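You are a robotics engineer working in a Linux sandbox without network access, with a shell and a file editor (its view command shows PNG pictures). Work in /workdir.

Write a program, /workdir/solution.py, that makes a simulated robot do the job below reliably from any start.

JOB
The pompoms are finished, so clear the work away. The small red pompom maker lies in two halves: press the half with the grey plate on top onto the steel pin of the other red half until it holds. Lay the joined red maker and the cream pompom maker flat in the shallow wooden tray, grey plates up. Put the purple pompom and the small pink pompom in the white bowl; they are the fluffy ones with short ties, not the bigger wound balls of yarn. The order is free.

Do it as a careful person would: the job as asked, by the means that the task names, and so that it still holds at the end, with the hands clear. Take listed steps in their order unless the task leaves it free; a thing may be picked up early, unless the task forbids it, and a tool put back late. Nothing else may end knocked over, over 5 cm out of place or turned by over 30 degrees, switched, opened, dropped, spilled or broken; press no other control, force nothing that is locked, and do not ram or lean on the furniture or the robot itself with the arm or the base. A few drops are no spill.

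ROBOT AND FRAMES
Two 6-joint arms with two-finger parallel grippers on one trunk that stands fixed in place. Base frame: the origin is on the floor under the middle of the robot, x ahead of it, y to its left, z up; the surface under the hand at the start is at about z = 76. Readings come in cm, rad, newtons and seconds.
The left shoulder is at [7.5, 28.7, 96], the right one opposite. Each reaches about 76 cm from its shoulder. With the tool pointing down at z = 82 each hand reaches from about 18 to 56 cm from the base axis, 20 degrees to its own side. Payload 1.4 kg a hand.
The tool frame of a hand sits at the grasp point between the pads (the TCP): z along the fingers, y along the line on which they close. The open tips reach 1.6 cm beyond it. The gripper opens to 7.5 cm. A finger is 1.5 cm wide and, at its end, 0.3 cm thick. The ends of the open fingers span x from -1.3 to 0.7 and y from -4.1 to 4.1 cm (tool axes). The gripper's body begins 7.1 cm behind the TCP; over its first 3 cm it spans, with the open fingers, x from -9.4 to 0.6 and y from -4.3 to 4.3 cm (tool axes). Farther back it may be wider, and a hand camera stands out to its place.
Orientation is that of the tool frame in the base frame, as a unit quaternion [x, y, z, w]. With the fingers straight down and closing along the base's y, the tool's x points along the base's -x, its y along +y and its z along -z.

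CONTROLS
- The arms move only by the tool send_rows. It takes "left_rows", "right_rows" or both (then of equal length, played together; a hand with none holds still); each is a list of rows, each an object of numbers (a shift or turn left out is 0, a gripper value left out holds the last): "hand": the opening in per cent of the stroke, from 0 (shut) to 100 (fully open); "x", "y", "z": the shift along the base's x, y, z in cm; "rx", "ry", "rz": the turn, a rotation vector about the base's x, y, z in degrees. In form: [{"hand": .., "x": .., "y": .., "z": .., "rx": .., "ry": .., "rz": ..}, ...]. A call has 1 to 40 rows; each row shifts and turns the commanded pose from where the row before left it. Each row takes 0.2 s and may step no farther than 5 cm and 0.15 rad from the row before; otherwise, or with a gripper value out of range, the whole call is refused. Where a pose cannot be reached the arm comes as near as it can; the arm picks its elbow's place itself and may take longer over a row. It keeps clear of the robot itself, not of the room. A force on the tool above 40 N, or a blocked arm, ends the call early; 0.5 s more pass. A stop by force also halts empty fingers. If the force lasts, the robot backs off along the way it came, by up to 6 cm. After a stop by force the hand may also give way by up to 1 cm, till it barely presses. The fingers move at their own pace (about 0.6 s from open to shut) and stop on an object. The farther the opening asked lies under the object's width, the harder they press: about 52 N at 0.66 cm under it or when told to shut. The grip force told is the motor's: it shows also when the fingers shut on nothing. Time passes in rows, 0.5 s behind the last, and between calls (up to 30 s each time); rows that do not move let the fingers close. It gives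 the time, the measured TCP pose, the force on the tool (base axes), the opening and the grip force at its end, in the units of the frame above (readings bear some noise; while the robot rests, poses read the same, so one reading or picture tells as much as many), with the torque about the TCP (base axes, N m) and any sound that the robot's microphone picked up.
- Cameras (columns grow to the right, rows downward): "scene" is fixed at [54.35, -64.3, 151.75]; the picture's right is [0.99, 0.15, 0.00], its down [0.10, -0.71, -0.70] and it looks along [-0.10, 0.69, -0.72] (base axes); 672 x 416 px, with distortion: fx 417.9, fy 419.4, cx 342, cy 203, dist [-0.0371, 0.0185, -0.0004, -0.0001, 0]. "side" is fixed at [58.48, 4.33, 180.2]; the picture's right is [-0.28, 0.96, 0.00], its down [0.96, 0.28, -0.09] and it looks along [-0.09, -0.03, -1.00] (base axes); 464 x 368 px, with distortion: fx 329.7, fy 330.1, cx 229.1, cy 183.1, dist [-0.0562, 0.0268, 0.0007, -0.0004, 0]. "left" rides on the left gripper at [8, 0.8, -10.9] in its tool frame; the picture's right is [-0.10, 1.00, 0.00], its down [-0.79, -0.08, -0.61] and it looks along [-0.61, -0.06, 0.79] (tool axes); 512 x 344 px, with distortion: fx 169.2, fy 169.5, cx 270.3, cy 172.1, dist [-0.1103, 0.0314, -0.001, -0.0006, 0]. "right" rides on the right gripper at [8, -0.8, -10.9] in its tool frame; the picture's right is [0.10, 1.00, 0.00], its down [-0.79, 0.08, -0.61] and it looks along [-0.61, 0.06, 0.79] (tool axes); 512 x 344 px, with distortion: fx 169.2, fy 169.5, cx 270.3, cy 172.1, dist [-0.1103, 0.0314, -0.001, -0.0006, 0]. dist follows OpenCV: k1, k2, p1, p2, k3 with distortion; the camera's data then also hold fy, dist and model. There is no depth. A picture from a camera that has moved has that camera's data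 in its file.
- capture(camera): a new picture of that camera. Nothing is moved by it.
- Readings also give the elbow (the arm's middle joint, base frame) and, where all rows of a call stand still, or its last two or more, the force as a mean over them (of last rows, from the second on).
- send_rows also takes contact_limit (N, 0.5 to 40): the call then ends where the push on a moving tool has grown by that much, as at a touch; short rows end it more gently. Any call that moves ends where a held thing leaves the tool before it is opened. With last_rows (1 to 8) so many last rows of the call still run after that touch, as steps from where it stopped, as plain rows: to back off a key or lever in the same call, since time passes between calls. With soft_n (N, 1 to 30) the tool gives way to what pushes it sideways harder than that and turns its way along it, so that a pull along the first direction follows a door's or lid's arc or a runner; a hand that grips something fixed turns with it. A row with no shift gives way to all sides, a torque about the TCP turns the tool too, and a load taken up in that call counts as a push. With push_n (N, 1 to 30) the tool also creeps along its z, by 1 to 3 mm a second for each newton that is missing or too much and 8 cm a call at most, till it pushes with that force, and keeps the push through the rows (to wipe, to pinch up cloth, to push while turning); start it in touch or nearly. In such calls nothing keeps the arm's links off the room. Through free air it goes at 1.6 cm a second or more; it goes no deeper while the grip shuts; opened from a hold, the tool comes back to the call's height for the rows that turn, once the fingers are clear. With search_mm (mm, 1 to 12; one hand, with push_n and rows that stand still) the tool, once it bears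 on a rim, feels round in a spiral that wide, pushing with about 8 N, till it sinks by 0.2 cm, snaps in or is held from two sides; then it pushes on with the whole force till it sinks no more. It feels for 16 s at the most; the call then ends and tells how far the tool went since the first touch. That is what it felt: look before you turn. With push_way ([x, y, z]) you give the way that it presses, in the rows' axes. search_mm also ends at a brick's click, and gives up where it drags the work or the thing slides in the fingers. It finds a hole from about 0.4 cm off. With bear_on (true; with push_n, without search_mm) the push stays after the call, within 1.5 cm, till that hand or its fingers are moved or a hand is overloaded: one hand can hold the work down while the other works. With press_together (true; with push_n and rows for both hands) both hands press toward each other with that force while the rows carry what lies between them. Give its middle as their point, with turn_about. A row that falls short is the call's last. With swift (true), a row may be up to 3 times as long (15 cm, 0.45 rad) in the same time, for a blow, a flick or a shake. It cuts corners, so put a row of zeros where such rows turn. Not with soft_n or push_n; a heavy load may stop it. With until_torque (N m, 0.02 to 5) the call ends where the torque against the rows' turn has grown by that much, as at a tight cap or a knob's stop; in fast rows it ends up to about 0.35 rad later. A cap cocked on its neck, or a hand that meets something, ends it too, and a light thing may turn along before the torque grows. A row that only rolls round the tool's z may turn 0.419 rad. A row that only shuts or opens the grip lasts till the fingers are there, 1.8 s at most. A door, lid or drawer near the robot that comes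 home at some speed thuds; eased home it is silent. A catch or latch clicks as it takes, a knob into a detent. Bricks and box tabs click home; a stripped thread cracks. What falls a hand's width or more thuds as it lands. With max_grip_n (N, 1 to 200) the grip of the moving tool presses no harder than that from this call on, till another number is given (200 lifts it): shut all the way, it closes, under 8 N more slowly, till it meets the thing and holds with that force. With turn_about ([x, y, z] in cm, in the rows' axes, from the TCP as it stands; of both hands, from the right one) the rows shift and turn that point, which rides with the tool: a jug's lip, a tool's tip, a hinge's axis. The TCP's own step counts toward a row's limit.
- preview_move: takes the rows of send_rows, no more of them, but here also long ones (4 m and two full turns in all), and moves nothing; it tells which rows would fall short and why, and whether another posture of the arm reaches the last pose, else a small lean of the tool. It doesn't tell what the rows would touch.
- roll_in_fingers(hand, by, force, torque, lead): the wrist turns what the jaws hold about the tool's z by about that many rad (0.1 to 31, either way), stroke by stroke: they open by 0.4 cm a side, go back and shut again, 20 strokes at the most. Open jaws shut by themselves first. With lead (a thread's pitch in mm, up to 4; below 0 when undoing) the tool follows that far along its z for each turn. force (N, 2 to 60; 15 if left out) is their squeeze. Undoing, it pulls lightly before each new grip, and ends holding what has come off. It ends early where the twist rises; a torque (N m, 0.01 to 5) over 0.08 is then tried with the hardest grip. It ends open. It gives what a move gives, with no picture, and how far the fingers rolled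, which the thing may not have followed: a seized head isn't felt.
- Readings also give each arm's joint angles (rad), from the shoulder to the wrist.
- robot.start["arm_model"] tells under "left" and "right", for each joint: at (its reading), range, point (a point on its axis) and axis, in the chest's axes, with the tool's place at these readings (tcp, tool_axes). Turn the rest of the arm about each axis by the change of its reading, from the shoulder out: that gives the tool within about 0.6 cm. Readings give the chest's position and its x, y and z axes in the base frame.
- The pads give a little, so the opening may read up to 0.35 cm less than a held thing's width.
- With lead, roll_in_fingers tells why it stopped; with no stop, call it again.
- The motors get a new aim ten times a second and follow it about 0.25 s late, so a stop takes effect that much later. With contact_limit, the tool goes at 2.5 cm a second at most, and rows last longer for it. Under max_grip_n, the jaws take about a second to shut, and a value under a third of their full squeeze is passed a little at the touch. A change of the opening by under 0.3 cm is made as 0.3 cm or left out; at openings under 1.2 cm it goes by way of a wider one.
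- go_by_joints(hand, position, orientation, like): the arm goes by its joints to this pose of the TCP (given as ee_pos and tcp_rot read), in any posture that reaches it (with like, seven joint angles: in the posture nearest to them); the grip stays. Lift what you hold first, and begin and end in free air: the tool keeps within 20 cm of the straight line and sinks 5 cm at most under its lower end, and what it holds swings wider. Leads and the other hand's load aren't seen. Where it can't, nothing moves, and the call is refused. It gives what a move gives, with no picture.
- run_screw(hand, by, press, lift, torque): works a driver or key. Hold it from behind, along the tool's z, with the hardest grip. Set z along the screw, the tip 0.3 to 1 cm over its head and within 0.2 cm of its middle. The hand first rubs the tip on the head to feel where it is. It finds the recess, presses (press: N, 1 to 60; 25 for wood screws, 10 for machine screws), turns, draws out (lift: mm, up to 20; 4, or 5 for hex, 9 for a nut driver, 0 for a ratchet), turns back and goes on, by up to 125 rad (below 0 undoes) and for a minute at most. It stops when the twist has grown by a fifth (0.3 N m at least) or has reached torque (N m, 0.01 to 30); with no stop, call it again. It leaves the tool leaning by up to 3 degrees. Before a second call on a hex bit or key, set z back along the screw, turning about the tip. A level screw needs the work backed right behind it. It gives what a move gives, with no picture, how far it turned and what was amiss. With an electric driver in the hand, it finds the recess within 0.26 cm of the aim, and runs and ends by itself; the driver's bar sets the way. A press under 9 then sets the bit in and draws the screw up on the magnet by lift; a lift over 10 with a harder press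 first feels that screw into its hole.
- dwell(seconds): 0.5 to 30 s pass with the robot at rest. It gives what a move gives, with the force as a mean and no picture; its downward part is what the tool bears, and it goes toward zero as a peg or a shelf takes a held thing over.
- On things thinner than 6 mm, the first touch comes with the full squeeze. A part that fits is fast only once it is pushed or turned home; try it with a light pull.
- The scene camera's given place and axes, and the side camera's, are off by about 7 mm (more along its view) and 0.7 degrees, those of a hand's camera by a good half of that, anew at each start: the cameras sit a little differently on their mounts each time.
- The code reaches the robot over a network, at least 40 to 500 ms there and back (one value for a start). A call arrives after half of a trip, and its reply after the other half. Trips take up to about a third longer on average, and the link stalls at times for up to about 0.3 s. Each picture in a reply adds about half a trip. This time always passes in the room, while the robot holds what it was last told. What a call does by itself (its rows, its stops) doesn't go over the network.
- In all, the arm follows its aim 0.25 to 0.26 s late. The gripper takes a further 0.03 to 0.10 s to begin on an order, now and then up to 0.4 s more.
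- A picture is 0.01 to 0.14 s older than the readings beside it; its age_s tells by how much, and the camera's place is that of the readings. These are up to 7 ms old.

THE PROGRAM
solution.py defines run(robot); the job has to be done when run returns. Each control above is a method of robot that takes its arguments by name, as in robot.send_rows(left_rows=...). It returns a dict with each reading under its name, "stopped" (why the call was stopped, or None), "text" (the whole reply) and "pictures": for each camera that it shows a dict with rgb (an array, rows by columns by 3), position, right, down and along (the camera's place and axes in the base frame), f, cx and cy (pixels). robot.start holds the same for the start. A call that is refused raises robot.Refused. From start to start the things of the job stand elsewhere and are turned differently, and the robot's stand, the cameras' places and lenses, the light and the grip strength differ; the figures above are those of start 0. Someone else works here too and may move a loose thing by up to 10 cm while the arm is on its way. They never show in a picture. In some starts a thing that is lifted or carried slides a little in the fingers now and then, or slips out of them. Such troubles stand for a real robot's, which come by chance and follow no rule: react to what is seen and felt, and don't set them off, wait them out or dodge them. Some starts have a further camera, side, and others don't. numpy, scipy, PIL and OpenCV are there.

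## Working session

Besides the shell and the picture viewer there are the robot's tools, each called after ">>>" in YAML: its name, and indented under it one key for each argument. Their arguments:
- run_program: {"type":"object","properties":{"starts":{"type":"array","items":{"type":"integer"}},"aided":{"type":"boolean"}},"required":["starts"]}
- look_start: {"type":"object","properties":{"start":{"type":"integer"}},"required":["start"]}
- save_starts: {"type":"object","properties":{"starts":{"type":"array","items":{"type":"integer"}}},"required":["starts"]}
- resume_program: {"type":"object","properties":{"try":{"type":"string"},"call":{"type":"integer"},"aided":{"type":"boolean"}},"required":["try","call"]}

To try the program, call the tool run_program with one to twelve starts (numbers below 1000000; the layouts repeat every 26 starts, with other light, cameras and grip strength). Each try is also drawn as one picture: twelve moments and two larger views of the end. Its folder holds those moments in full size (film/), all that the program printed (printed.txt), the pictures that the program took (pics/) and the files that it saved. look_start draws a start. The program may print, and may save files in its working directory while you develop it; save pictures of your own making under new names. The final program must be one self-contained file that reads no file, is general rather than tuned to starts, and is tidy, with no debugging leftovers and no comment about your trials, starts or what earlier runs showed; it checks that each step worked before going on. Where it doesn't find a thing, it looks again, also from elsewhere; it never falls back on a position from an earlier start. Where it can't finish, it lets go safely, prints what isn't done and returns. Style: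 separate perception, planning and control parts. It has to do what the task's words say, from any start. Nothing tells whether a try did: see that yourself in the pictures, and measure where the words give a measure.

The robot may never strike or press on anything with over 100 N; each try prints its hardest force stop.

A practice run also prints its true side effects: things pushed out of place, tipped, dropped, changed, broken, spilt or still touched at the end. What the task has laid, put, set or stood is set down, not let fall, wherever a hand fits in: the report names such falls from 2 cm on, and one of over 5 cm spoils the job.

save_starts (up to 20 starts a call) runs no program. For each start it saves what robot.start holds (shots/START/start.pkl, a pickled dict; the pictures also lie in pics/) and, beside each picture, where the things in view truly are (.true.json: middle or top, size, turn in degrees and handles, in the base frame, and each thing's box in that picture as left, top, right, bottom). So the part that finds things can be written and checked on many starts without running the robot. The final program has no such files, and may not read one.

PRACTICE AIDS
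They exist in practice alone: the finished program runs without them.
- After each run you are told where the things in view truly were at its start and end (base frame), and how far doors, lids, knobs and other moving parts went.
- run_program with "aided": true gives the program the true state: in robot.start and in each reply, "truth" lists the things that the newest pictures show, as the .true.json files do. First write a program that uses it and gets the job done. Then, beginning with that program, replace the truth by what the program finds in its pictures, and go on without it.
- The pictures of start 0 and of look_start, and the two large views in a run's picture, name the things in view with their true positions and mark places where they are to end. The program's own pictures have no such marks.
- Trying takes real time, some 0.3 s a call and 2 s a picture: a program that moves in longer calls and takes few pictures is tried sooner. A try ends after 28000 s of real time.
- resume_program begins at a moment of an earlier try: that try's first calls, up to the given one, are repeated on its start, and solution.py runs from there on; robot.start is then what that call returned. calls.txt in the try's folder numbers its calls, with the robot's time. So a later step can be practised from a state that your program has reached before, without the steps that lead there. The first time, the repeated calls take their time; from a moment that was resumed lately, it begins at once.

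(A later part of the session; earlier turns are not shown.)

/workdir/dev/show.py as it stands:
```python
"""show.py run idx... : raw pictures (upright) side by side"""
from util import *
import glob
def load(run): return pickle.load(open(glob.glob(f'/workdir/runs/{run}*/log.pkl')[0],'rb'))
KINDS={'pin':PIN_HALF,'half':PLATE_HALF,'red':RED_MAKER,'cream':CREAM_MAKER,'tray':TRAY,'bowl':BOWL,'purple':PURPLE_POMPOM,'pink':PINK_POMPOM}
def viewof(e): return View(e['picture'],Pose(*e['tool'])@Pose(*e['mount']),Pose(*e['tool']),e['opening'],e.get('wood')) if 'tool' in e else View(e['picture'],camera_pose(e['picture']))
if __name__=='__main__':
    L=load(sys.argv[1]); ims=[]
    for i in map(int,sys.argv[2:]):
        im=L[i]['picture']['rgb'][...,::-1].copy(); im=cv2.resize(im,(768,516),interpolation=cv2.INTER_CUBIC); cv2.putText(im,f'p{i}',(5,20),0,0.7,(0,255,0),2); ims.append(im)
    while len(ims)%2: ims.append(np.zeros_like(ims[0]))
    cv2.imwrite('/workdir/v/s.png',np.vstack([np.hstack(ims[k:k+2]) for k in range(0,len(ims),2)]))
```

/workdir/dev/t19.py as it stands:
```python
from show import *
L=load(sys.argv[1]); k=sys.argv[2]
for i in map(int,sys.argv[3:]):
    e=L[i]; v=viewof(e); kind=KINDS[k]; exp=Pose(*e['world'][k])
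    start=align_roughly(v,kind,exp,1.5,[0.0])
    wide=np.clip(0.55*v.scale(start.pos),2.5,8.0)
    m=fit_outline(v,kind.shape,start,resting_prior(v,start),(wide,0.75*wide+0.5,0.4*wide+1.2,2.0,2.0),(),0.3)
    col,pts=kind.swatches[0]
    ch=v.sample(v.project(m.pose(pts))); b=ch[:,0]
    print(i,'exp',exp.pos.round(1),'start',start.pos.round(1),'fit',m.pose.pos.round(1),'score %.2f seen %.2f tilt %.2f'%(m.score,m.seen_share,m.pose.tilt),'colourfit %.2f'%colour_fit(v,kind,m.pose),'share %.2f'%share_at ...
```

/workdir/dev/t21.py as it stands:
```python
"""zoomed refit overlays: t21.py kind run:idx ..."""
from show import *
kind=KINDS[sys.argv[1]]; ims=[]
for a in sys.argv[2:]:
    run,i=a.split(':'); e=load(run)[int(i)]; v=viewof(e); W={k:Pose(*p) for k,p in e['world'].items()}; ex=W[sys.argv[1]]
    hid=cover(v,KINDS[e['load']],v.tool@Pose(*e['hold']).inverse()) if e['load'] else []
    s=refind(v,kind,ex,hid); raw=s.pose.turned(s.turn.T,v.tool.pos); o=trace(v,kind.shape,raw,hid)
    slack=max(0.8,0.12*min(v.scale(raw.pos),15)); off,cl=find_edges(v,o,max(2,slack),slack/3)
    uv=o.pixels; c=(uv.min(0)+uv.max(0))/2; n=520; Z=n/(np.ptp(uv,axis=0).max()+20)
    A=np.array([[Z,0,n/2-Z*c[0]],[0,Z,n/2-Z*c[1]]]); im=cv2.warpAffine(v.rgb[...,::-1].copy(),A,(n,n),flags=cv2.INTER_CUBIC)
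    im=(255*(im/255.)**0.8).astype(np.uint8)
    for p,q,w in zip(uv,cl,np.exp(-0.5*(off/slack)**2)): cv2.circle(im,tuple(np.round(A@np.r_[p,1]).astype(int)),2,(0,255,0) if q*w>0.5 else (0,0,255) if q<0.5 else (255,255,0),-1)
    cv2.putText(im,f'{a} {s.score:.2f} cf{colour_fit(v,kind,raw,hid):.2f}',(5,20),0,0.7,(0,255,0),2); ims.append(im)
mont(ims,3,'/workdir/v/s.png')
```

>>> run_program:
  starts: [2,5,6,7,8,9]

```text
start 2: the program ran to its end; ended at 401 s after 279 calls; force stops 0; side effects: none; picture: runs/012_start2/film.png
truly, at the start (base frame, cm): pompom maker middle [32.4, -11.5, 76.8], turned -81.0 degrees; wooden tray top [32.1, 7.7, 76.3], turned -10.0 degrees; pompom middle [60.9, -10.2, 78.6]; bowl top [57.4, -28.2, 76.8], turned 143.0 degrees; pompom middle [48.3, 10.0, 78.0]; wooden tray middle [32.1, 7.7, 77.5], turned -10.0 degrees; red first lower arch middle [31.8, -12.0, 77.1], turned to 0.0 degrees (shut 0.0, open 180.0); pompom maker half middle [36.0, -22.0, 76.8], turned -90.0 degrees; red second lower arch middle [33.0, -11.1, 77.1], turned to 0.0 degrees (shut 0.0, open 180.0); red first upper arch middle [35.3, -22.4, 76.5], turned to 0.0 degrees (shut 0.0, open 180.0); red second upper arch middle [36.7, -21.7, 76.5], turned to 0.0 degrees (shut 0.0, open 180.0); cream first upper arch middle [50.9, -4.3, 78.1], turned to 0.0 degrees (shut 0.0, open 180.0); pompom maker half middle [52.0, -4.0, 78.5], turned -90.0 degrees; cream first lower arch middle [50.9, -4.3, 77.2], turned to 0.0 degrees (shut 0.0, open 180.0); pompom tie middle [53.0, 7.3, 76.4]; cream second upper arch middle [53.1, -3.7, 78.1], turned to 0.0 degrees (shut 0.0, open 180.0)
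truly, at the end (base frame, cm): wooden tray top [32.1, 7.7, 76.3], turned -10.0 degrees; pompom middle [59.0, -28.1, 79.6]; bowl top [57.4, -28.2, 76.8], turned 143.0 degrees; pompom middle [53.7, -27.9, 80.1]; orange first upper arch middle [49.9, 40.4, 78.1], turned to 0.0 degrees (shut 0.0, open 180.0); orange first lower arch middle [49.9, 40.4, 77.2], turned to 0.0 degrees (shut 0.0, open 180.0); pompom maker half middle [51.5, 40.5, 78.5], turned -98.0 degrees; comb middle [47.5, 58.0, 76.2], turned -82.0 degrees; pompom maker middle [51.5, 40.5, 76.8], turned -98.0 degrees; orange second upper arch middle [53.1, 40.6, 78.1], turned to -0.0 degrees (shut 0.0, open 180.0); orange second lower arch middle [53.1, 40.6, 77.2], turned to -0.0 degrees (shut 0.0, open 180.0); index card middle [47.5, -65.5, 76.1], turned -87.0 degrees; red first upper arch middle [26.3, 9.8, 78.6], turned to 0.0 degrees (shut 0.0, open 180.0); pompom maker half middle [26.2, 9.0, 78.9], turned 140.0 degrees; red first lower arch middle [26.4, 9.8, 77.5], turned to 0.0 degrees (shut 0.0, open 180.0); red second upper arch middle [26.0, 8.3, 78.6], turned to 0.0 degrees (shut 0.0, open 180.0)
truly, parts that move: red first lower arch turns from 0 (shut) to 180 (open) degrees: 0 at the start, 0 to 0 on the way, 0 at the end; red second lower arch turns from 0 (shut) to 180 (open) degrees: 0 at the start, 0 to 0 on the way, 0 at the end; red first upper arch turns from 0 (shut) to 180 (open) degrees: 0 at the start, 0 to 0 on the way, 0 at the end; red second upper arch turns from 0 (shut) to 180 (open) degrees: 0 at the start, 0 to 0 on the way, 0 at the end; cream first upper arch turns from 0 (shut) to 180 (open) degrees: 0 at the start, 0 to 0 on the way, 0 at the end; cream first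 lower arch turns from 0 (shut) to 180 (open) degrees: 0 at the start, 0 to 0 on the way, 0 at the end; cream second upper arch turns from 0 (shut) to 180 (open) degrees: 0 at the start, 0 to 0 on the way, 0 at the end; orange first upper arch turns from 0 (shut) to 180 (open) degrees: 0 at the start, 0 to 0 on the way, 0 at the end
Done: both makers lie in the tray and both pompoms in the bowl.
calls 279 pictures 39 time 401.3 cpu 49

start 5: the program ran to its end; ended at 431 s after 315 calls; force stops 0; side effects: none; picture: runs/012_start5/film.png
truly, at the start (base frame, cm): pompom maker middle [32.2, -0.2, 76.8], turned 178.0 degrees; wooden tray top [35.9, 30.8, 76.3], turned -62.0 degrees; pompom maker middle [57.0, 1.0, 76.8], turned -90.0 degrees; pompom middle [65.9, -5.2, 78.6]; bowl top [62.0, -26.3, 76.8], turned 116.0 degrees; pompom middle [53.3, 15.0, 78.0]; red second lower arch middle [32.5, -0.9, 77.1], turned to 0.0 degrees (shut 0.0, open 180.0); red first lower arch middle [31.9, 0.5, 77.1], turned to 0.0 degrees (shut 0.0, open 180.0); pompom maker half middle [41.0, -17.0, 76.8], turned -90.0 degrees; red first upper arch middle [40.3, -17.4, 76.5], turned to 0.0 degrees (shut 0.0, open 180.0); red second upper arch middle [41.7, -16.7, 76.5], turned to 0.0 degrees (shut 0.0, open 180.0); wooden tray middle [35.9, 30.8, 77.5], turned -62.0 degrees; cream first upper arch middle [55.9, 0.7, 78.1], turned to 0.0 degrees (shut 0.0, open 180.0); pompom maker half middle [57.0, 1.0, 78.5], turned -90.0 degrees; cream first lower arch middle [55.9, 0.7, 77.2], turned to 0.0 degrees (shut 0.0, open 180.0); cream second upper arch middle [58.1, 1.3, 78.1], turned to 0.0 degrees (shut 0.0, open 180.0)
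truly, at the end (base frame, cm): pompom maker middle [33.2, 36.3, 77.2], turned 90.0 degrees; wooden tray top [35.9, 30.8, 76.3], turned -62.0 degrees; pompom middle [63.2, -25.4, 79.4]; bowl top [62.0, -26.3, 76.8], turned 116.0 degrees; pompom middle [58.9, -28.1, 80.1]; pompom maker half middle [33.2, 36.3, 78.9], turned 88.0 degrees; red second upper arch middle [32.5, 36.0, 78.6], turned to 0.0 degrees (shut 0.0, open 180.0); red first upper arch middle [33.9, 36.6, 78.6], turned to 0.0 degrees (shut 0.0, open 180.0); red second lower arch middle [32.5, 36.0, 77.5], turned to 0.0 degrees (shut 0.0, open 180.0); red first lower arch middle [33.9, 36.7, 77.5], turned to 0.0 degrees (shut 0.0, open 180.0); wooden tray middle [35.9, 30.8, 77.5], turned -62.0 degrees; cream first upper arch middle [38.1, 25.5, 78.5], turned to 0.0 degrees (shut 0.0, open 180.0); pompom maker half middle [39.2, 25.2, 78.9], turned -121.0 degrees; cream first lower arch middle [38.1, 25.5, 77.6], turned to 0.0 degrees (shut 0.0, open 180.0); cream second upper arch middle [40.3, 24.9, 78.5], turned to 0.0 degrees (shut 0.0, open 180.0); cream second lower arch middle [40.3, 24.9, 77.6], turned to 0.0 degrees (shut 0.0, open 180.0)
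truly, parts that move: red second lower arch turns from 0 (shut) to 180 (open) degrees: 0 at the start, 0 to 0 on the way, 0 at the end; red first lower arch turns from 0 (shut) to 180 (open) degrees: 0 at the start, 0 to 0 on the way, 0 at the end; red first upper arch turns from 0 (shut) to 180 (open) degrees: 0 at the start, 0 to 0 on the way, 0 at the end; red second upper arch turns from 0 (shut) to 180 (open) degrees: 0 at the start, 0 to 0 on the way, 0 at the end; cream first upper arch turns from 0 (shut) to 180 (open) degrees: 0 at the start, 0 to 0 on the way, 0 at the end; cream first lower arch turns from 0 (shut) to 180 (open) degrees: 0 at the start, 0 to 0 on the way, 0 at the end; cream second upper arch turns from 0 (shut) to 180 (open) degrees: 0 at the start, 0 to 0 on the way, 0 at the end; orange first upper arch turns from 0 (shut) to 180 (open) degrees: 0 at the start, 0 to 0 on the way, 0 at the end
Done: both makers lie in the tray and both pompoms in the bowl.
calls 315 pictures 48 time 430.9 cpu 55

start 6: the program ran to its end; ended at 567 s after 415 calls; force stops 0; side effects: none; picture: runs/012_start6/film.png
truly, at the start (base frame, cm): pompom maker middle [36.1, -0.2, 76.8], turned 121.0 degrees; wooden tray top [41.3, 24.5, 76.3], turned 156.0 degrees; pompom middle [70.9, -5.2, 78.6]; bowl top [63.8, -27.1, 76.8], turned -73.0 degrees; pompom middle [58.3, 15.0, 78.0]; red second lower arch middle [35.7, -0.9, 77.1], turned to 0.0 degrees (shut 0.0, open 180.0); red first lower arch middle [36.5, 0.4, 77.1], turned to 0.0 degrees (shut 0.0, open 180.0); wooden tray middle [41.3, 24.5, 77.5], turned 156.0 degrees; pompom maker half middle [46.0, -17.0, 76.8], turned -90.0 degrees; red first upper arch middle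 [45.3, -17.4, 76.5], turned to 0.0 degrees (shut 0.0, open 180.0); red second upper arch middle [46.7, -16.7, 76.5], turned to 0.0 degrees (shut 0.0, open 180.0); cream first upper arch middle [60.9, 0.7, 78.1], turned to 0.0 degrees (shut 0.0, open 180.0); pompom maker half middle [62.0, 1.0, 78.5], turned -90.0 degrees; pompom tie middle [63.0, 12.3, 76.4]; cream first lower arch middle [60.9, 0.7, 77.2], turned to 0.0 degrees (shut 0.0, open 180.0); cream second upper arch middle [63.1, 1.3, 78.1], turned to 0.0 degrees (shut 0.0, open 180.0)
truly, at the end (base frame, cm): wooden tray top [41.3, 24.4, 76.3], turned 156.0 degrees; pompom middle [64.9, -27.7, 79.6]; bowl top [63.8, -27.1, 76.8], turned -73.0 degrees; pompom middle [60.1, -25.3, 80.5]; red second upper arch middle [35.4, 27.6, 78.6], turned to 0.0 degrees (shut 0.0, open 180.0); pompom maker half middle [35.8, 26.9, 78.9], turned 6.0 degrees; red second lower arch middle [35.4, 27.6, 77.5], turned to 0.0 degrees (shut 0.0, open 180.0); red first upper arch middle [36.2, 26.3, 78.6], turned to 0.0 degrees (shut 0.0, open 180.0); red first lower arch middle [36.2, 26.3, 77.5], turned to 0.0 degrees (shut 0.0, open 180.0); wooden tray middle [41.3, 24.4, 77.5], turned 156.0 degrees; pompom maker half middle [46.5, 21.4, 78.9], turned -79.0 degrees; cream first upper arch middle [45.5, 20.9, 78.5], turned to 0.0 degrees (shut 0.0, open 180.0); cream first lower arch middle [45.5, 20.9, 77.6], turned to 0.0 degrees (shut 0.0, open 180.0); cream second upper arch middle [47.5, 22.0, 78.5], turned to 0.0 degrees (shut 0.0, open 180.0); cream second lower arch middle [47.5, 22.0, 77.6], turned to 0.0 degrees (shut 0.0, open 180.0); orange first upper arch middle [59.9, 45.4, 78.1], turned to 0.0 degrees (shut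 0.0, open 180.0)
truly, parts that move: red second lower arch turns from 0 (shut) to 180 (open) degrees: 0 at the start, 0 to 0 on the way, 0 at the end; red first lower arch turns from 0 (shut) to 180 (open) degrees: 0 at the start, 0 to 0 on the way, 0 at the end; red first upper arch turns from 0 (shut) to 180 (open) degrees: 0 at the start, 0 to 0 on the way, 0 at the end; red second upper arch turns from 0 (shut) to 180 (open) degrees: 0 at the start, 0 to 0 on the way, 0 at the end; cream first upper arch turns from 0 (shut) to 180 (open) degrees: 0 at the start, 0 to 0 on the way, 0 at the end; cream first lower arch turns from 0 (shut) to 180 (open) degrees: 0 at the start, 0 to 0 on the way, 0 at the end; cream second upper arch turns from 0 (shut) to 180 (open) degrees: 0 at the start, 0 to 0 on the way, 0 at the end; orange first upper arch turns from 0 (shut) to 180 (open) degrees: 0 at the start, 0 to 0 on the way, 0 at the end
Done: both makers lie in the tray and both pompoms in the bowl.
calls 415 pictures 58 time 567.3 cpu 57

start 7: the program ran to its end; ended at 405 s after 314 calls; force stops 0; side effects: none; picture: runs/012_start7/film.png
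truly, at the start (base frame, cm): pompom maker middle [51.0, -17.0, 76.8], turned 7.0 degrees; wooden tray top [33.9, 25.7, 76.3], turned -46.0 degrees; pompom middle [65.9, -10.2, 78.6]; bowl top [58.9, -32.2, 76.8], turned 99.0 degrees; pompom middle [53.3, 10.0, 78.0]; pompom maker half middle [41.0, -22.0, 76.8], turned -90.0 degrees; red first upper arch middle [40.3, -22.4, 76.5], turned to 0.0 degrees (shut 0.0, open 180.0); red second upper arch middle [41.7, -21.7, 76.5], turned to 0.0 degrees (shut 0.0, open 180.0); wooden tray middle [33.9, 25.7, 77.5], turned -46.0 degrees; red second lower arch middle [50.6, -16.4, 77.1], turned to 0.0 degrees (shut 0.0, open 180.0); red first lower arch middle [51.4, -17.6, 77.1], turned to 0.0 degrees (shut 0.0, open 180.0); cream first upper arch middle [55.9, -4.3, 78.1], turned to 0.0 degrees (shut 0.0, open 180.0); pompom maker half middle [57.0, -4.0, 78.5], turned -90.0 degrees; cream first lower arch middle [55.9, -4.3, 77.2], turned to 0.0 degrees (shut 0.0, open 180.0); cream second upper arch middle [58.1, -3.7, 78.1], turned to 0.0 degrees (shut 0.0, open 180.0); cream second lower arch middle [58.1, -3.7, 77.2], turned to 0.0 degrees (shut 0.0, open 180.0)
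truly, at the end (base frame, cm): wooden tray top [33.9, 25.7, 76.3], turned -46.0 degrees; pompom middle [60.7, -32.9, 79.6]; bowl top [58.9, -32.2, 76.8], turned 99.0 degrees; pompom middle [55.5, -32.3, 80.0]; pompom maker half middle [29.5, 30.3, 78.9], turned -17.0 degrees; red second upper arch middle [29.4, 31.0, 78.6], turned to 0.0 degrees (shut 0.0, open 180.0); red first upper arch middle [29.6, 29.5, 78.6], turned to 0.0 degrees (shut 0.0, open 180.0); red second lower arch middle [29.6, 29.5, 77.5], turned to 0.0 degrees (shut 0.0, open 180.0); wooden tray middle [33.9, 25.7, 77.5], turned -46.0 degrees; cream first upper arch middle [37.4, 22.3, 78.5], turned to 0.0 degrees (shut 0.0, open 180.0); pompom maker half middle [38.4, 21.8, 78.9], turned -134.0 degrees; cream first lower arch middle [37.4, 22.3, 77.6], turned to 0.0 degrees (shut 0.0, open 180.0); cream second upper arch middle [39.4, 21.3, 78.5], turned to 0.0 degrees (shut 0.0, open 180.0); cream second lower arch middle [39.4, 21.3, 77.6], turned to 0.0 degrees (shut 0.0, open 180.0); orange first upper arch middle [54.9, 40.4, 78.1], turned to 0.0 degrees (shut 0.0, open 180.0); orange first lower arch middle [54.9, 40.4, 77.2], turned to 0.0 degrees (shut 0.0, open 180.0)
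truly, parts that move: red first upper arch turns from 0 (shut) to 180 (open) degrees: 0 at the start, 0 to 0 on the way, 0 at the end; red second upper arch turns from 0 (shut) to 180 (open) degrees: 0 at the start, 0 to 0 on the way, 0 at the end; red second lower arch turns from 0 (shut) to 180 (open) degrees: 0 at the start, 0 to 0 on the way, 0 at the end; red first lower arch turns from 0 (shut) to 180 (open) degrees: 0 at the start, 0 to 0 on the way, 0 at the end; cream first upper arch turns from 0 (shut) to 180 (open) degrees: 0 at the start, 0 to 0 on the way, 0 at the end; cream first lower arch turns from 0 (shut) to 180 (open) degrees: 0 at the start, 0 to 0 on the way, 0 at the end; cream second upper arch turns from 0 (shut) to 180 (open) degrees: 0 at the start, 0 to 0 on the way, 0 at the end; cream second lower arch turns from 0 (shut) to 180 (open) degrees: 0 at the start, 0 to 0 on the way, 0 at the end
Done: both makers lie in the tray and both pompoms in the bowl.
calls 314 pictures 47 time 404.6 cpu 47

start 8: the program ran to its end; ended at 537 s after 364 calls; force stops 0; side effects: none; picture: runs/012_start8/film.png
truly, at the start (base frame, cm): pompom maker middle [41.5, -2.2, 76.8], turned -22.0 degrees; wooden tray top [42.0, 18.1, 76.3], turned -171.0 degrees; pompom middle [70.9, -10.2, 78.6]; bowl top [66.4, -27.3, 76.8], turned 103.0 degrees; pompom middle [58.3, 10.0, 78.0]; red first lower arch middle [41.6, -3.0, 77.1], turned to 0.0 degrees (shut 0.0, open 180.0); red second lower arch middle [41.4, -1.4, 77.1], turned to 0.0 degrees (shut 0.0, open 180.0); wooden tray middle [42.0, 18.1, 77.5], turned -171.0 degrees; pompom maker half middle [46.0, -22.0, 76.8], turned -90.0 degrees; red first upper arch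 middle [45.3, -22.4, 76.5], turned to 0.0 degrees (shut 0.0, open 180.0); red second upper arch middle [46.7, -21.7, 76.5], turned to 0.0 degrees (shut 0.0, open 180.0); cream first upper arch middle [60.9, -4.3, 78.1], turned to 0.0 degrees (shut 0.0, open 180.0); pompom maker half middle [62.0, -4.0, 78.5], turned -90.0 degrees; cream first lower arch middle [60.9, -4.3, 77.2], turned to 0.0 degrees (shut 0.0, open 180.0)
truly, at the end (base frame, cm): wooden tray top [42.0, 18.1, 76.3], turned -171.0 degrees; pompom middle [67.8, -27.3, 79.4]; bowl top [66.4, -27.3, 76.8], turned 103.0 degrees; pompom middle [62.5, -27.7, 80.2]; cream first upper arch middle [35.7, 18.2, 78.5], turned to 0.0 degrees (shut 0.0, open 180.0); pompom maker half middle [36.8, 17.9, 78.9], turned -123.0 degrees; cream first lower arch middle [35.7, 18.2, 77.6], turned to 0.0 degrees (shut 0.0, open 180.0); cream second upper arch middle [37.9, 17.5, 78.5], turned to 0.0 degrees (shut 0.0, open 180.0); cream second lower arch middle [37.9, 17.5, 77.6], turned to 0.0 degrees (shut 0.0, open 180.0); wooden tray middle [42.0, 18.1, 77.5], turned -171.0 degrees; red second upper arch middle [47.1, 19.4, 78.6], turned to 0.0 degrees (shut 0.0, open 180.0); pompom maker half middle [47.7, 19.1, 78.9], turned 39.0 degrees; red second lower arch middle [47.0, 19.3, 77.5], turned to 0.0 degrees (shut 0.0, open 180.0); orange first upper arch middle [59.9, 40.4, 78.1], turned to 0.0 degrees (shut 0.0, open 180.0); comb middle [57.5, 58.0, 76.2], turned -82.0 degrees; red first upper arch middle [48.4, 18.7, 78.6], turned to 0.0 degrees (shut 0.0, open 180.0)
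truly, parts that move: red first lower arch turns from 0 (shut) to 180 (open) degrees: 0 at the start, 0 to 0 on the way, 0 at the end; red second lower arch turns from 0 (shut) to 180 (open) degrees: 0 at the start, 0 to 0 on the way, 0 at the end; red first upper arch turns from 0 (shut) to 180 (open) degrees: 0 at the start, 0 to 0 on the way, 0 at the end; red second upper arch turns from 0 (shut) to 180 (open) degrees: 0 at the start, 0 to 0 on the way, 0 at the end; cream first upper arch turns from 0 (shut) to 180 (open) degrees: 0 at the start, 0 to 0 on the way, 0 at the end; cream first lower arch turns from 0 (shut) to 180 (open) degrees: 0 at the start, 0 to 0 on the way, 0 at the end; orange first upper arch turns from 0 (shut) to 180 (open) degrees: 0 at the start, 0 to 0 on the way, 0 at the end; orange first lower arch turns from 0 (shut) to 180 (open) degrees: 0 at the start, 0 to 0 on the way, 0 at the end
Done: both makers lie in the tray and both pompoms in the bowl.
calls 364 pictures 52 time 536.5 cpu 57

start 9: the program ran to its end; ended at 663 s after 445 calls; force stops 0; side effects: none; picture: runs/012_start9/film.png
truly, at the start (base frame, cm): pompom maker middle [52.8, 4.7, 76.8], turned 95.0 degrees; wooden tray top [39.4, 25.9, 76.3], turned -127.0 degrees; pompom middle [70.9, -10.2, 78.6]; bowl top [72.1, -28.6, 76.8], turned -34.0 degrees; pompom middle [58.3, 10.0, 78.0]; pompom maker half middle [46.0, -22.0, 76.8], turned -90.0 degrees; red first upper arch middle [45.3, -22.4, 76.5], turned to 0.0 degrees (shut 0.0, open 180.0); red second upper arch middle [46.7, -21.7, 76.5], turned to 0.0 degrees (shut 0.0, open 180.0); wooden tray middle [39.4, 25.9, 77.5], turned -127.0 degrees; red second lower arch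 middle [52.2, 4.3, 77.1], turned to 0.0 degrees (shut 0.0, open 180.0); red first lower arch middle [53.4, 5.1, 77.1], turned to 0.0 degrees (shut 0.0, open 180.0); cream first upper arch middle [60.9, -4.3, 78.1], turned to 0.0 degrees (shut 0.0, open 180.0); pompom maker half middle [62.0, -4.0, 78.5], turned -90.0 degrees; cream first lower arch middle [60.9, -4.3, 77.2], turned to 0.0 degrees (shut 0.0, open 180.0); orange first upper arch middle [59.9, 40.4, 78.1], turned to 0.0 degrees (shut 0.0, open 180.0); orange first lower arch middle [59.9, 40.4, 77.2], turned to 0.0 degrees (shut 0.0, open 180.0)
truly, at the end (base frame, cm): wooden tray top [39.4, 25.9, 76.3], turned -127.0 degrees; pompom maker middle [61.8, -4.0, 76.8], turned -90.0 degrees; pompom middle [73.6, -28.3, 79.7]; bowl top [72.1, -28.6, 76.8], turned -34.0 degrees; pompom middle [68.4, -28.9, 79.9]; pompom maker half middle [43.2, 30.6, 78.9], turned 83.0 degrees; red second upper arch middle [42.5, 30.3, 78.6], turned to 0.0 degrees (shut 0.0, open 180.0); red first upper arch middle [43.9, 30.8, 78.6], turned to 0.0 degrees (shut 0.0, open 180.0); red first lower arch middle [42.5, 30.3, 77.5], turned to 0.0 degrees (shut 0.0, open 180.0); red second lower arch middle [43.9, 30.9, 77.5], turned to 0.0 degrees (shut 0.0, open 180.0); wooden tray middle [39.4, 25.9, 77.5], turned -127.0 degrees; comb middle [57.5, 58.0, 76.2], turned -82.0 degrees; orange first upper arch middle [59.9, 40.4, 78.1], turned to 0.0 degrees (shut 0.0, open 180.0); orange first lower arch middle [59.9, 40.4, 77.2], turned to 0.0 degrees (shut 0.0, open 180.0); pompom maker half middle [61.5, 40.5, 78.5], turned -98.0 degrees; orange second upper arch middle [63.1, 40.6, 78.1], turned to -0.0 degrees (shut 0.0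, open 180.0)
truly, parts that move: red first upper arch turns from 0 (shut) to 180 (open) degrees: 0 at the start, 0 to 0 on the way, 0 at the end; red second upper arch turns from 0 (shut) to 180 (open) degrees: 0 at the start, 0 to 0 on the way, 0 at the end; red second lower arch turns from 0 (shut) to 180 (open) degrees: 0 at the start, 0 to 0 on the way, 0 at the end; red first lower arch turns from 0 (shut) to 180 (open) degrees: 0 at the start, 0 to 0.2 on the way, 0 at the end; cream first upper arch turns from 0 (shut) to 180 (open) degrees: 0 at the start, 0 to 0 on the way, 0 at the end; cream first lower arch turns from 0 (shut) to 180 (open) degrees: 0 at the start, 0 to 0 on the way, 0 at the end; orange first upper arch turns from 0 (shut) to 180 (open) degrees: 0 at the start, 0 to 0 on the way, 0 at the end; orange first lower arch turns from 0 (shut) to 180 (open) degrees: 0 at the start, 0 to 0 on the way, 0 at the end
Looking again: the cream maker is not where it was seen.
Looking again: the cream maker is not where it was seen.
Looking again: the cream maker is not where it was seen.
Looking again: the cream maker is not where it was seen.
Looking again: the cream maker is not where it was seen.
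Looking again: the cream maker is not where it was seen.
Looking again: the cream maker is not where it was seen.
Not done: the cream maker is not in the wooden tray.
calls 445 pictures 77 time 663.0 cpu 109
```

```bash
cd /workdir; grep -n -A22 "ERRAND cream" runs/012_start9/trace.txt | head -40; for s in 2 5 6 7 8 9; do echo == $s; grep -E "threaded|TEXT|GO" runs/012_start$s/trace.txt; done
```

```text
45:ERRAND cream ('cream', 'direct')
46-   #195 p28 see cream 0.68 s1.0 [62.25 -3.56 75.29] d [ 0.1  0.8 -0.7] tilt [ 0.3 -5.4] 
47-   #195 grasp right lean 41 az 56
48-   #203 p29 see cream NONE
49-   #203 SETBACK the cream maker is not where it was seen
50-#210 p31 SURVEY tray:[39.1 24.9] bowl:[ 72.2 -26.8] cream:[62.2 -4.3] purple:[ 71.  -10.5] pink:[58.6  9.8] {'scene': [0.0, 0.0], 'side': [0.3, 0.5]}
51:ERRAND cream ('cream', 'direct')
52-   #212 p32 see cream 0.69 s1.0 [62.17 -3.54 75.25] d [-0.   0.8 -0.7] tilt [ 0.1 -5.6] 
53-   #212 grasp right lean 41 az 56
54-   #217 p33 see cream NONE
55-   #217 SETBACK the cream maker is not where it was seen
56-#224 p35 SURVEY tray:[39.1 24.9] bowl:[ 72.2 -26.8] cream:[62.2 -4.3] purple:[ 71.  -10.5] pink:[58.7  9.8] {'scene': [0.0, 0.0], 'side': [0.3, 0.5]}
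57:ERRAND cream ('cream', 'direct')
58-   #226 p36 see cream 0.67 s1.0 [62.17 -3.57 75.3 ] d [ 0.   0.7 -0.7] tilt [ 0.3 -5.5] 
59-   #226 grasp right lean 41 az 56
60-   #231 p37 see cream NONE
61-   #231 SETBACK the cream maker is not where it was seen
62-#238 p39 SURVEY tray:[39.1 24.9] bowl:[ 72.2 -26.8] cream:[62.2 -4.3] purple:[ 71.  -10.5] pink:[58.6  9.8] {'scene': [0.0, 0.0], 'side': [0.3, 0.5]}
63:ERRAND cream ('cream', 'direct')
64-   #240 p40 see cream 0.65 s1.0 [62.14 -3.57 75.28] d [-0.   0.7 -0.7] tilt [ 0.2 -5.1] 
65-   #240 grasp right lean 41 az 56
66-   #245 p41 see cream NONE
67-   #245 SETBACK the cream maker is not where it was seen
68-#252 p43 SURVEY tray:[39.1 24.9] bowl:[ 72.2 -26.8] cream:[62.2 -4.3] purple:[ 71.  -10.5] pink:[58.7  9.8] {'scene': [0.0, 0.0], 'side': [0.3, 0.5]}
69:ERRAND cream ('cream', 'direct')
70-   #254 p44 see cream 0.67 s1.0 [62.16 -3.56 75.29] d [ 0.   0.7 -0.7] tilt [ 0.4 -5.4] 
71-   #254 grasp right lean 41 az 56
72-   #263 p45 see cream NONE
73-   #263 SETBACK the cream maker is not where it was seen
74-#270 p47 SURVEY tray:[39.1 24.9] bowl:[ 72.2 -26.8] cream:[62.  -4.2] purple:[ 71.  -10.5] pink:[58.6  9.8] {'scene': [0.0, 0.0], 'side': [0.3, 0.5]}
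75:ERRAND cream ('cream', 'direct')
76-   #272 p48 see cream 0.69 s0.9 [61.99 -3.54 75.27] d [-0.   0.7 -0.7] tilt [-0.3 -5.4] 
77-   #272 grasp right lean 41 az 56
78-   #276 p49 see cream NONE
79-   #276 SETBACK the cream maker is not where it was seen
80-#283 p51 SURVEY tray:[39.1 24.9] bowl:[ 72.2 -26.8] cream:[34.5 19.5] purple:[ 71.  -10.5] pink:[58.6  9.8] {'scene': [0.0, 0.0], 'side': [0.3, 0.5]}
81-   #285 p52 see tray 0.88 s0.9 [39.67 25.86 75.58] d [ 0.6  1.  -0.4] tilt [-0.4 -1.4] 
82-   #285 p52 see cream NONE
83-   #285 CHECK ['cream'] False
84:ERRAND cream ('cream', 'direct')
== 2
   #62 threaded True [0.06 0.11 1.17]
   #63 TEXT ['heard: snap']
== 5
   #55 threaded True [-0.08  0.17  1.39]
   #60 TEXT ['heard: snap']
== 6
   #51 threaded False [0.06 0.17 2.07]
   #92 threaded True [-0.12  0.3   1.24]
   #98 TEXT ['heard: snap']
== 7
   #50 threaded True [ 0.09 -0.04  1.32]
   #56 TEXT ['heard: snap']
== 8
   #55 threaded True [-0.05  0.05  1.4 ]
   #61 TEXT ['heard: snap']
== 9
   #105 threaded True [-0.14 -0.04  1.23]
   #114 TEXT ['heard: snap']
```

```bash
cd /workdir/dev && python3 t21.py cream 012_start9:28 012_start9:29 012_start9:33; awk '$1>=193 && $1<=204' ../runs/012_start9/moves.txt; python3 t19.py 012_start9 cream 29; sed -n 84,100p ../runs/012_start9/trace.txt
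```

```text
193 r open pos [ 23.83 -46.55  98.01] lag [ 0.26 -0.2   0.01] [-0.7 -0.2 -0.4] F [3.8, -1.8, 1.4] w 7.5 0.0 t 174.3
194 r travel<hover_over pos [61.79 -5.12 87.42] lag [-0.03 -0.17  0.42] [ 0.  -0.3 -0.9] F [-7.7, -2.2, -0.4] w 7.5 0.1 t 255.1
196 r approach<take pos [61.55 -4.89 84.85] lag [-0.3  -0.24 -0.17] [-0.   0.7 -0.4] F [-0.8, -1.6, 0.8] w 7.5 0.0 t 256.8
197 r approach<take pos [61.9  -4.49 82.86] lag [-0.1  -0.21 -0.2 ] [ 0.   0.4 -0.1] F [9.4, 2.0, -1.0] w 7.5 0.1 t 257.8
198 r approach<take pos [62.13 -4.05 82.35] lag [ 0.15 -0.08  1.09] [ 0.7 -1.  -0. ] F [-3.1, -2.3, 2.5] w 7.5 0.1 t 258.9
199 r approach<take pos [61.48 -4.22 79.63] lag [-0.29 -0.2  -0.27] [-0.   0.8 -0. ] F [0.9, -0.1, -0.1] w 7.5 0.1 t 259.9
200 r approach<take pos [61.78 -4.12 79.87] lag [-0.33 -0.18 -0.97] [-0.2  1.1 -0.1] F [-0.6, -0.6, -1.4] w 7.5 0.1 t 260.7
201 r approach<take pos [62.26 -3.97 81.86] lag [ 0.07 -0.03  0.28] [ 0.3 -0.5 -0.1] F [-9.2, -3.9, -0.2] w 7.5 0.0 t 261.6
202 r approach<take pos [61.65 -4.21 80.45] lag [-0.21 -0.15 -0.18] [-0.1  0.4 -0.2] F [-8.9, -2.7, 0.9] w 7.5 0.1 t 262.4
204 r relax<recover pos [61.41 -4.25 80.35] lag [-0.24 -0.04 -0.1 ] [-0.1  0.4 -0.1] F [-12.0, -4.3, 1.1] w 7.5 0.0 t 264.9
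204 r open pos [61.41 -4.25 80.35] lag [-0.24 -0.04 -0.1 ] [-0.1  0.4 -0.1] F [-12.0, -4.3, 1.1] w 7.5 0.0 t 264.9
29 exp [62.3 -3.6 75.3] start [62.6 -3.7 75.3] fit [62.5 -3.7 75.4] score 0.61 seen 0.97 tilt 0.01 colourfit 0.67 share 1.00 br 1.50 [-0.12  0.18] wood [140. 120. 102.]
ERRAND cream ('cream', 'direct')
   #287 p53 see cream NONE
   #287 SETBACK the cream maker is not where it was seen
#292 p55 SURVEY tray:[39.1 24.9] bowl:[ 72.2 -26.8] cream:[35.  19.5] purple:[ 71.  -10.5] pink:[58.6  9.8] {'scene': [0.0, 0.0], 'side': [0.3, 0.5]}
ERRAND purple ('purple', 'direct')
   #294 p56 see purple 0.96 s0.7 [69.42 -9.88 75.45] d [-1.6  0.6 -0.6] tilt [-0.6  1.5] 
   #296 p57 see purple 0.95 s1.0 [71.5  -9.51 76.32] d [2.1 0.4 0.9] tilt [0.7 0.5] 
   #296 grasp right lean 53 az 15
   #299 p58 see purple 0.96 s1.0 [70.76 -9.73 75.44] d [-0.7 -0.2 -0.9] tilt [-0.8  0. ] 
   #301 p59 see purple 0.94 s1.0 [71.35 -9.64 75.39] d [ 0.6  0.1 -0.1] tilt [ 1.4 -4.2] 
   #304 p60 see purple 0.95 s1.0 [71.09 -9.95 75.31] d [-0.3 -0.3 -0.1] tilt [-0.1 -1.6] 
   #335 shut w 1.79 F 6.5
   #340 p62 see bowl 0.76 s0.4 [ 73.01 -28.38  75.06] d [ 0.8 -1.6 -0.9] tilt [-3.8 -2.2] 
   #342 p63 see bowl 0.75 s0.4 [ 73.21 -28.36  75.04] d [ 0.2  0.  -0. ] tilt [-4.1 -2. ] 
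   #342 place [ 75.41 -28.36  77.05] cost 12.8 lean 56
   #374 p64 see bowl 0.70 s1.0 [ 72.59 -29.21  75.13] d [-0.6 -0.9  0.1] tilt [-2.5 -2. ] 
   #374 p64 nb  purple [ 73.11 -29.09  76.48] d [-2.4 -0.7 -0.6] 
```

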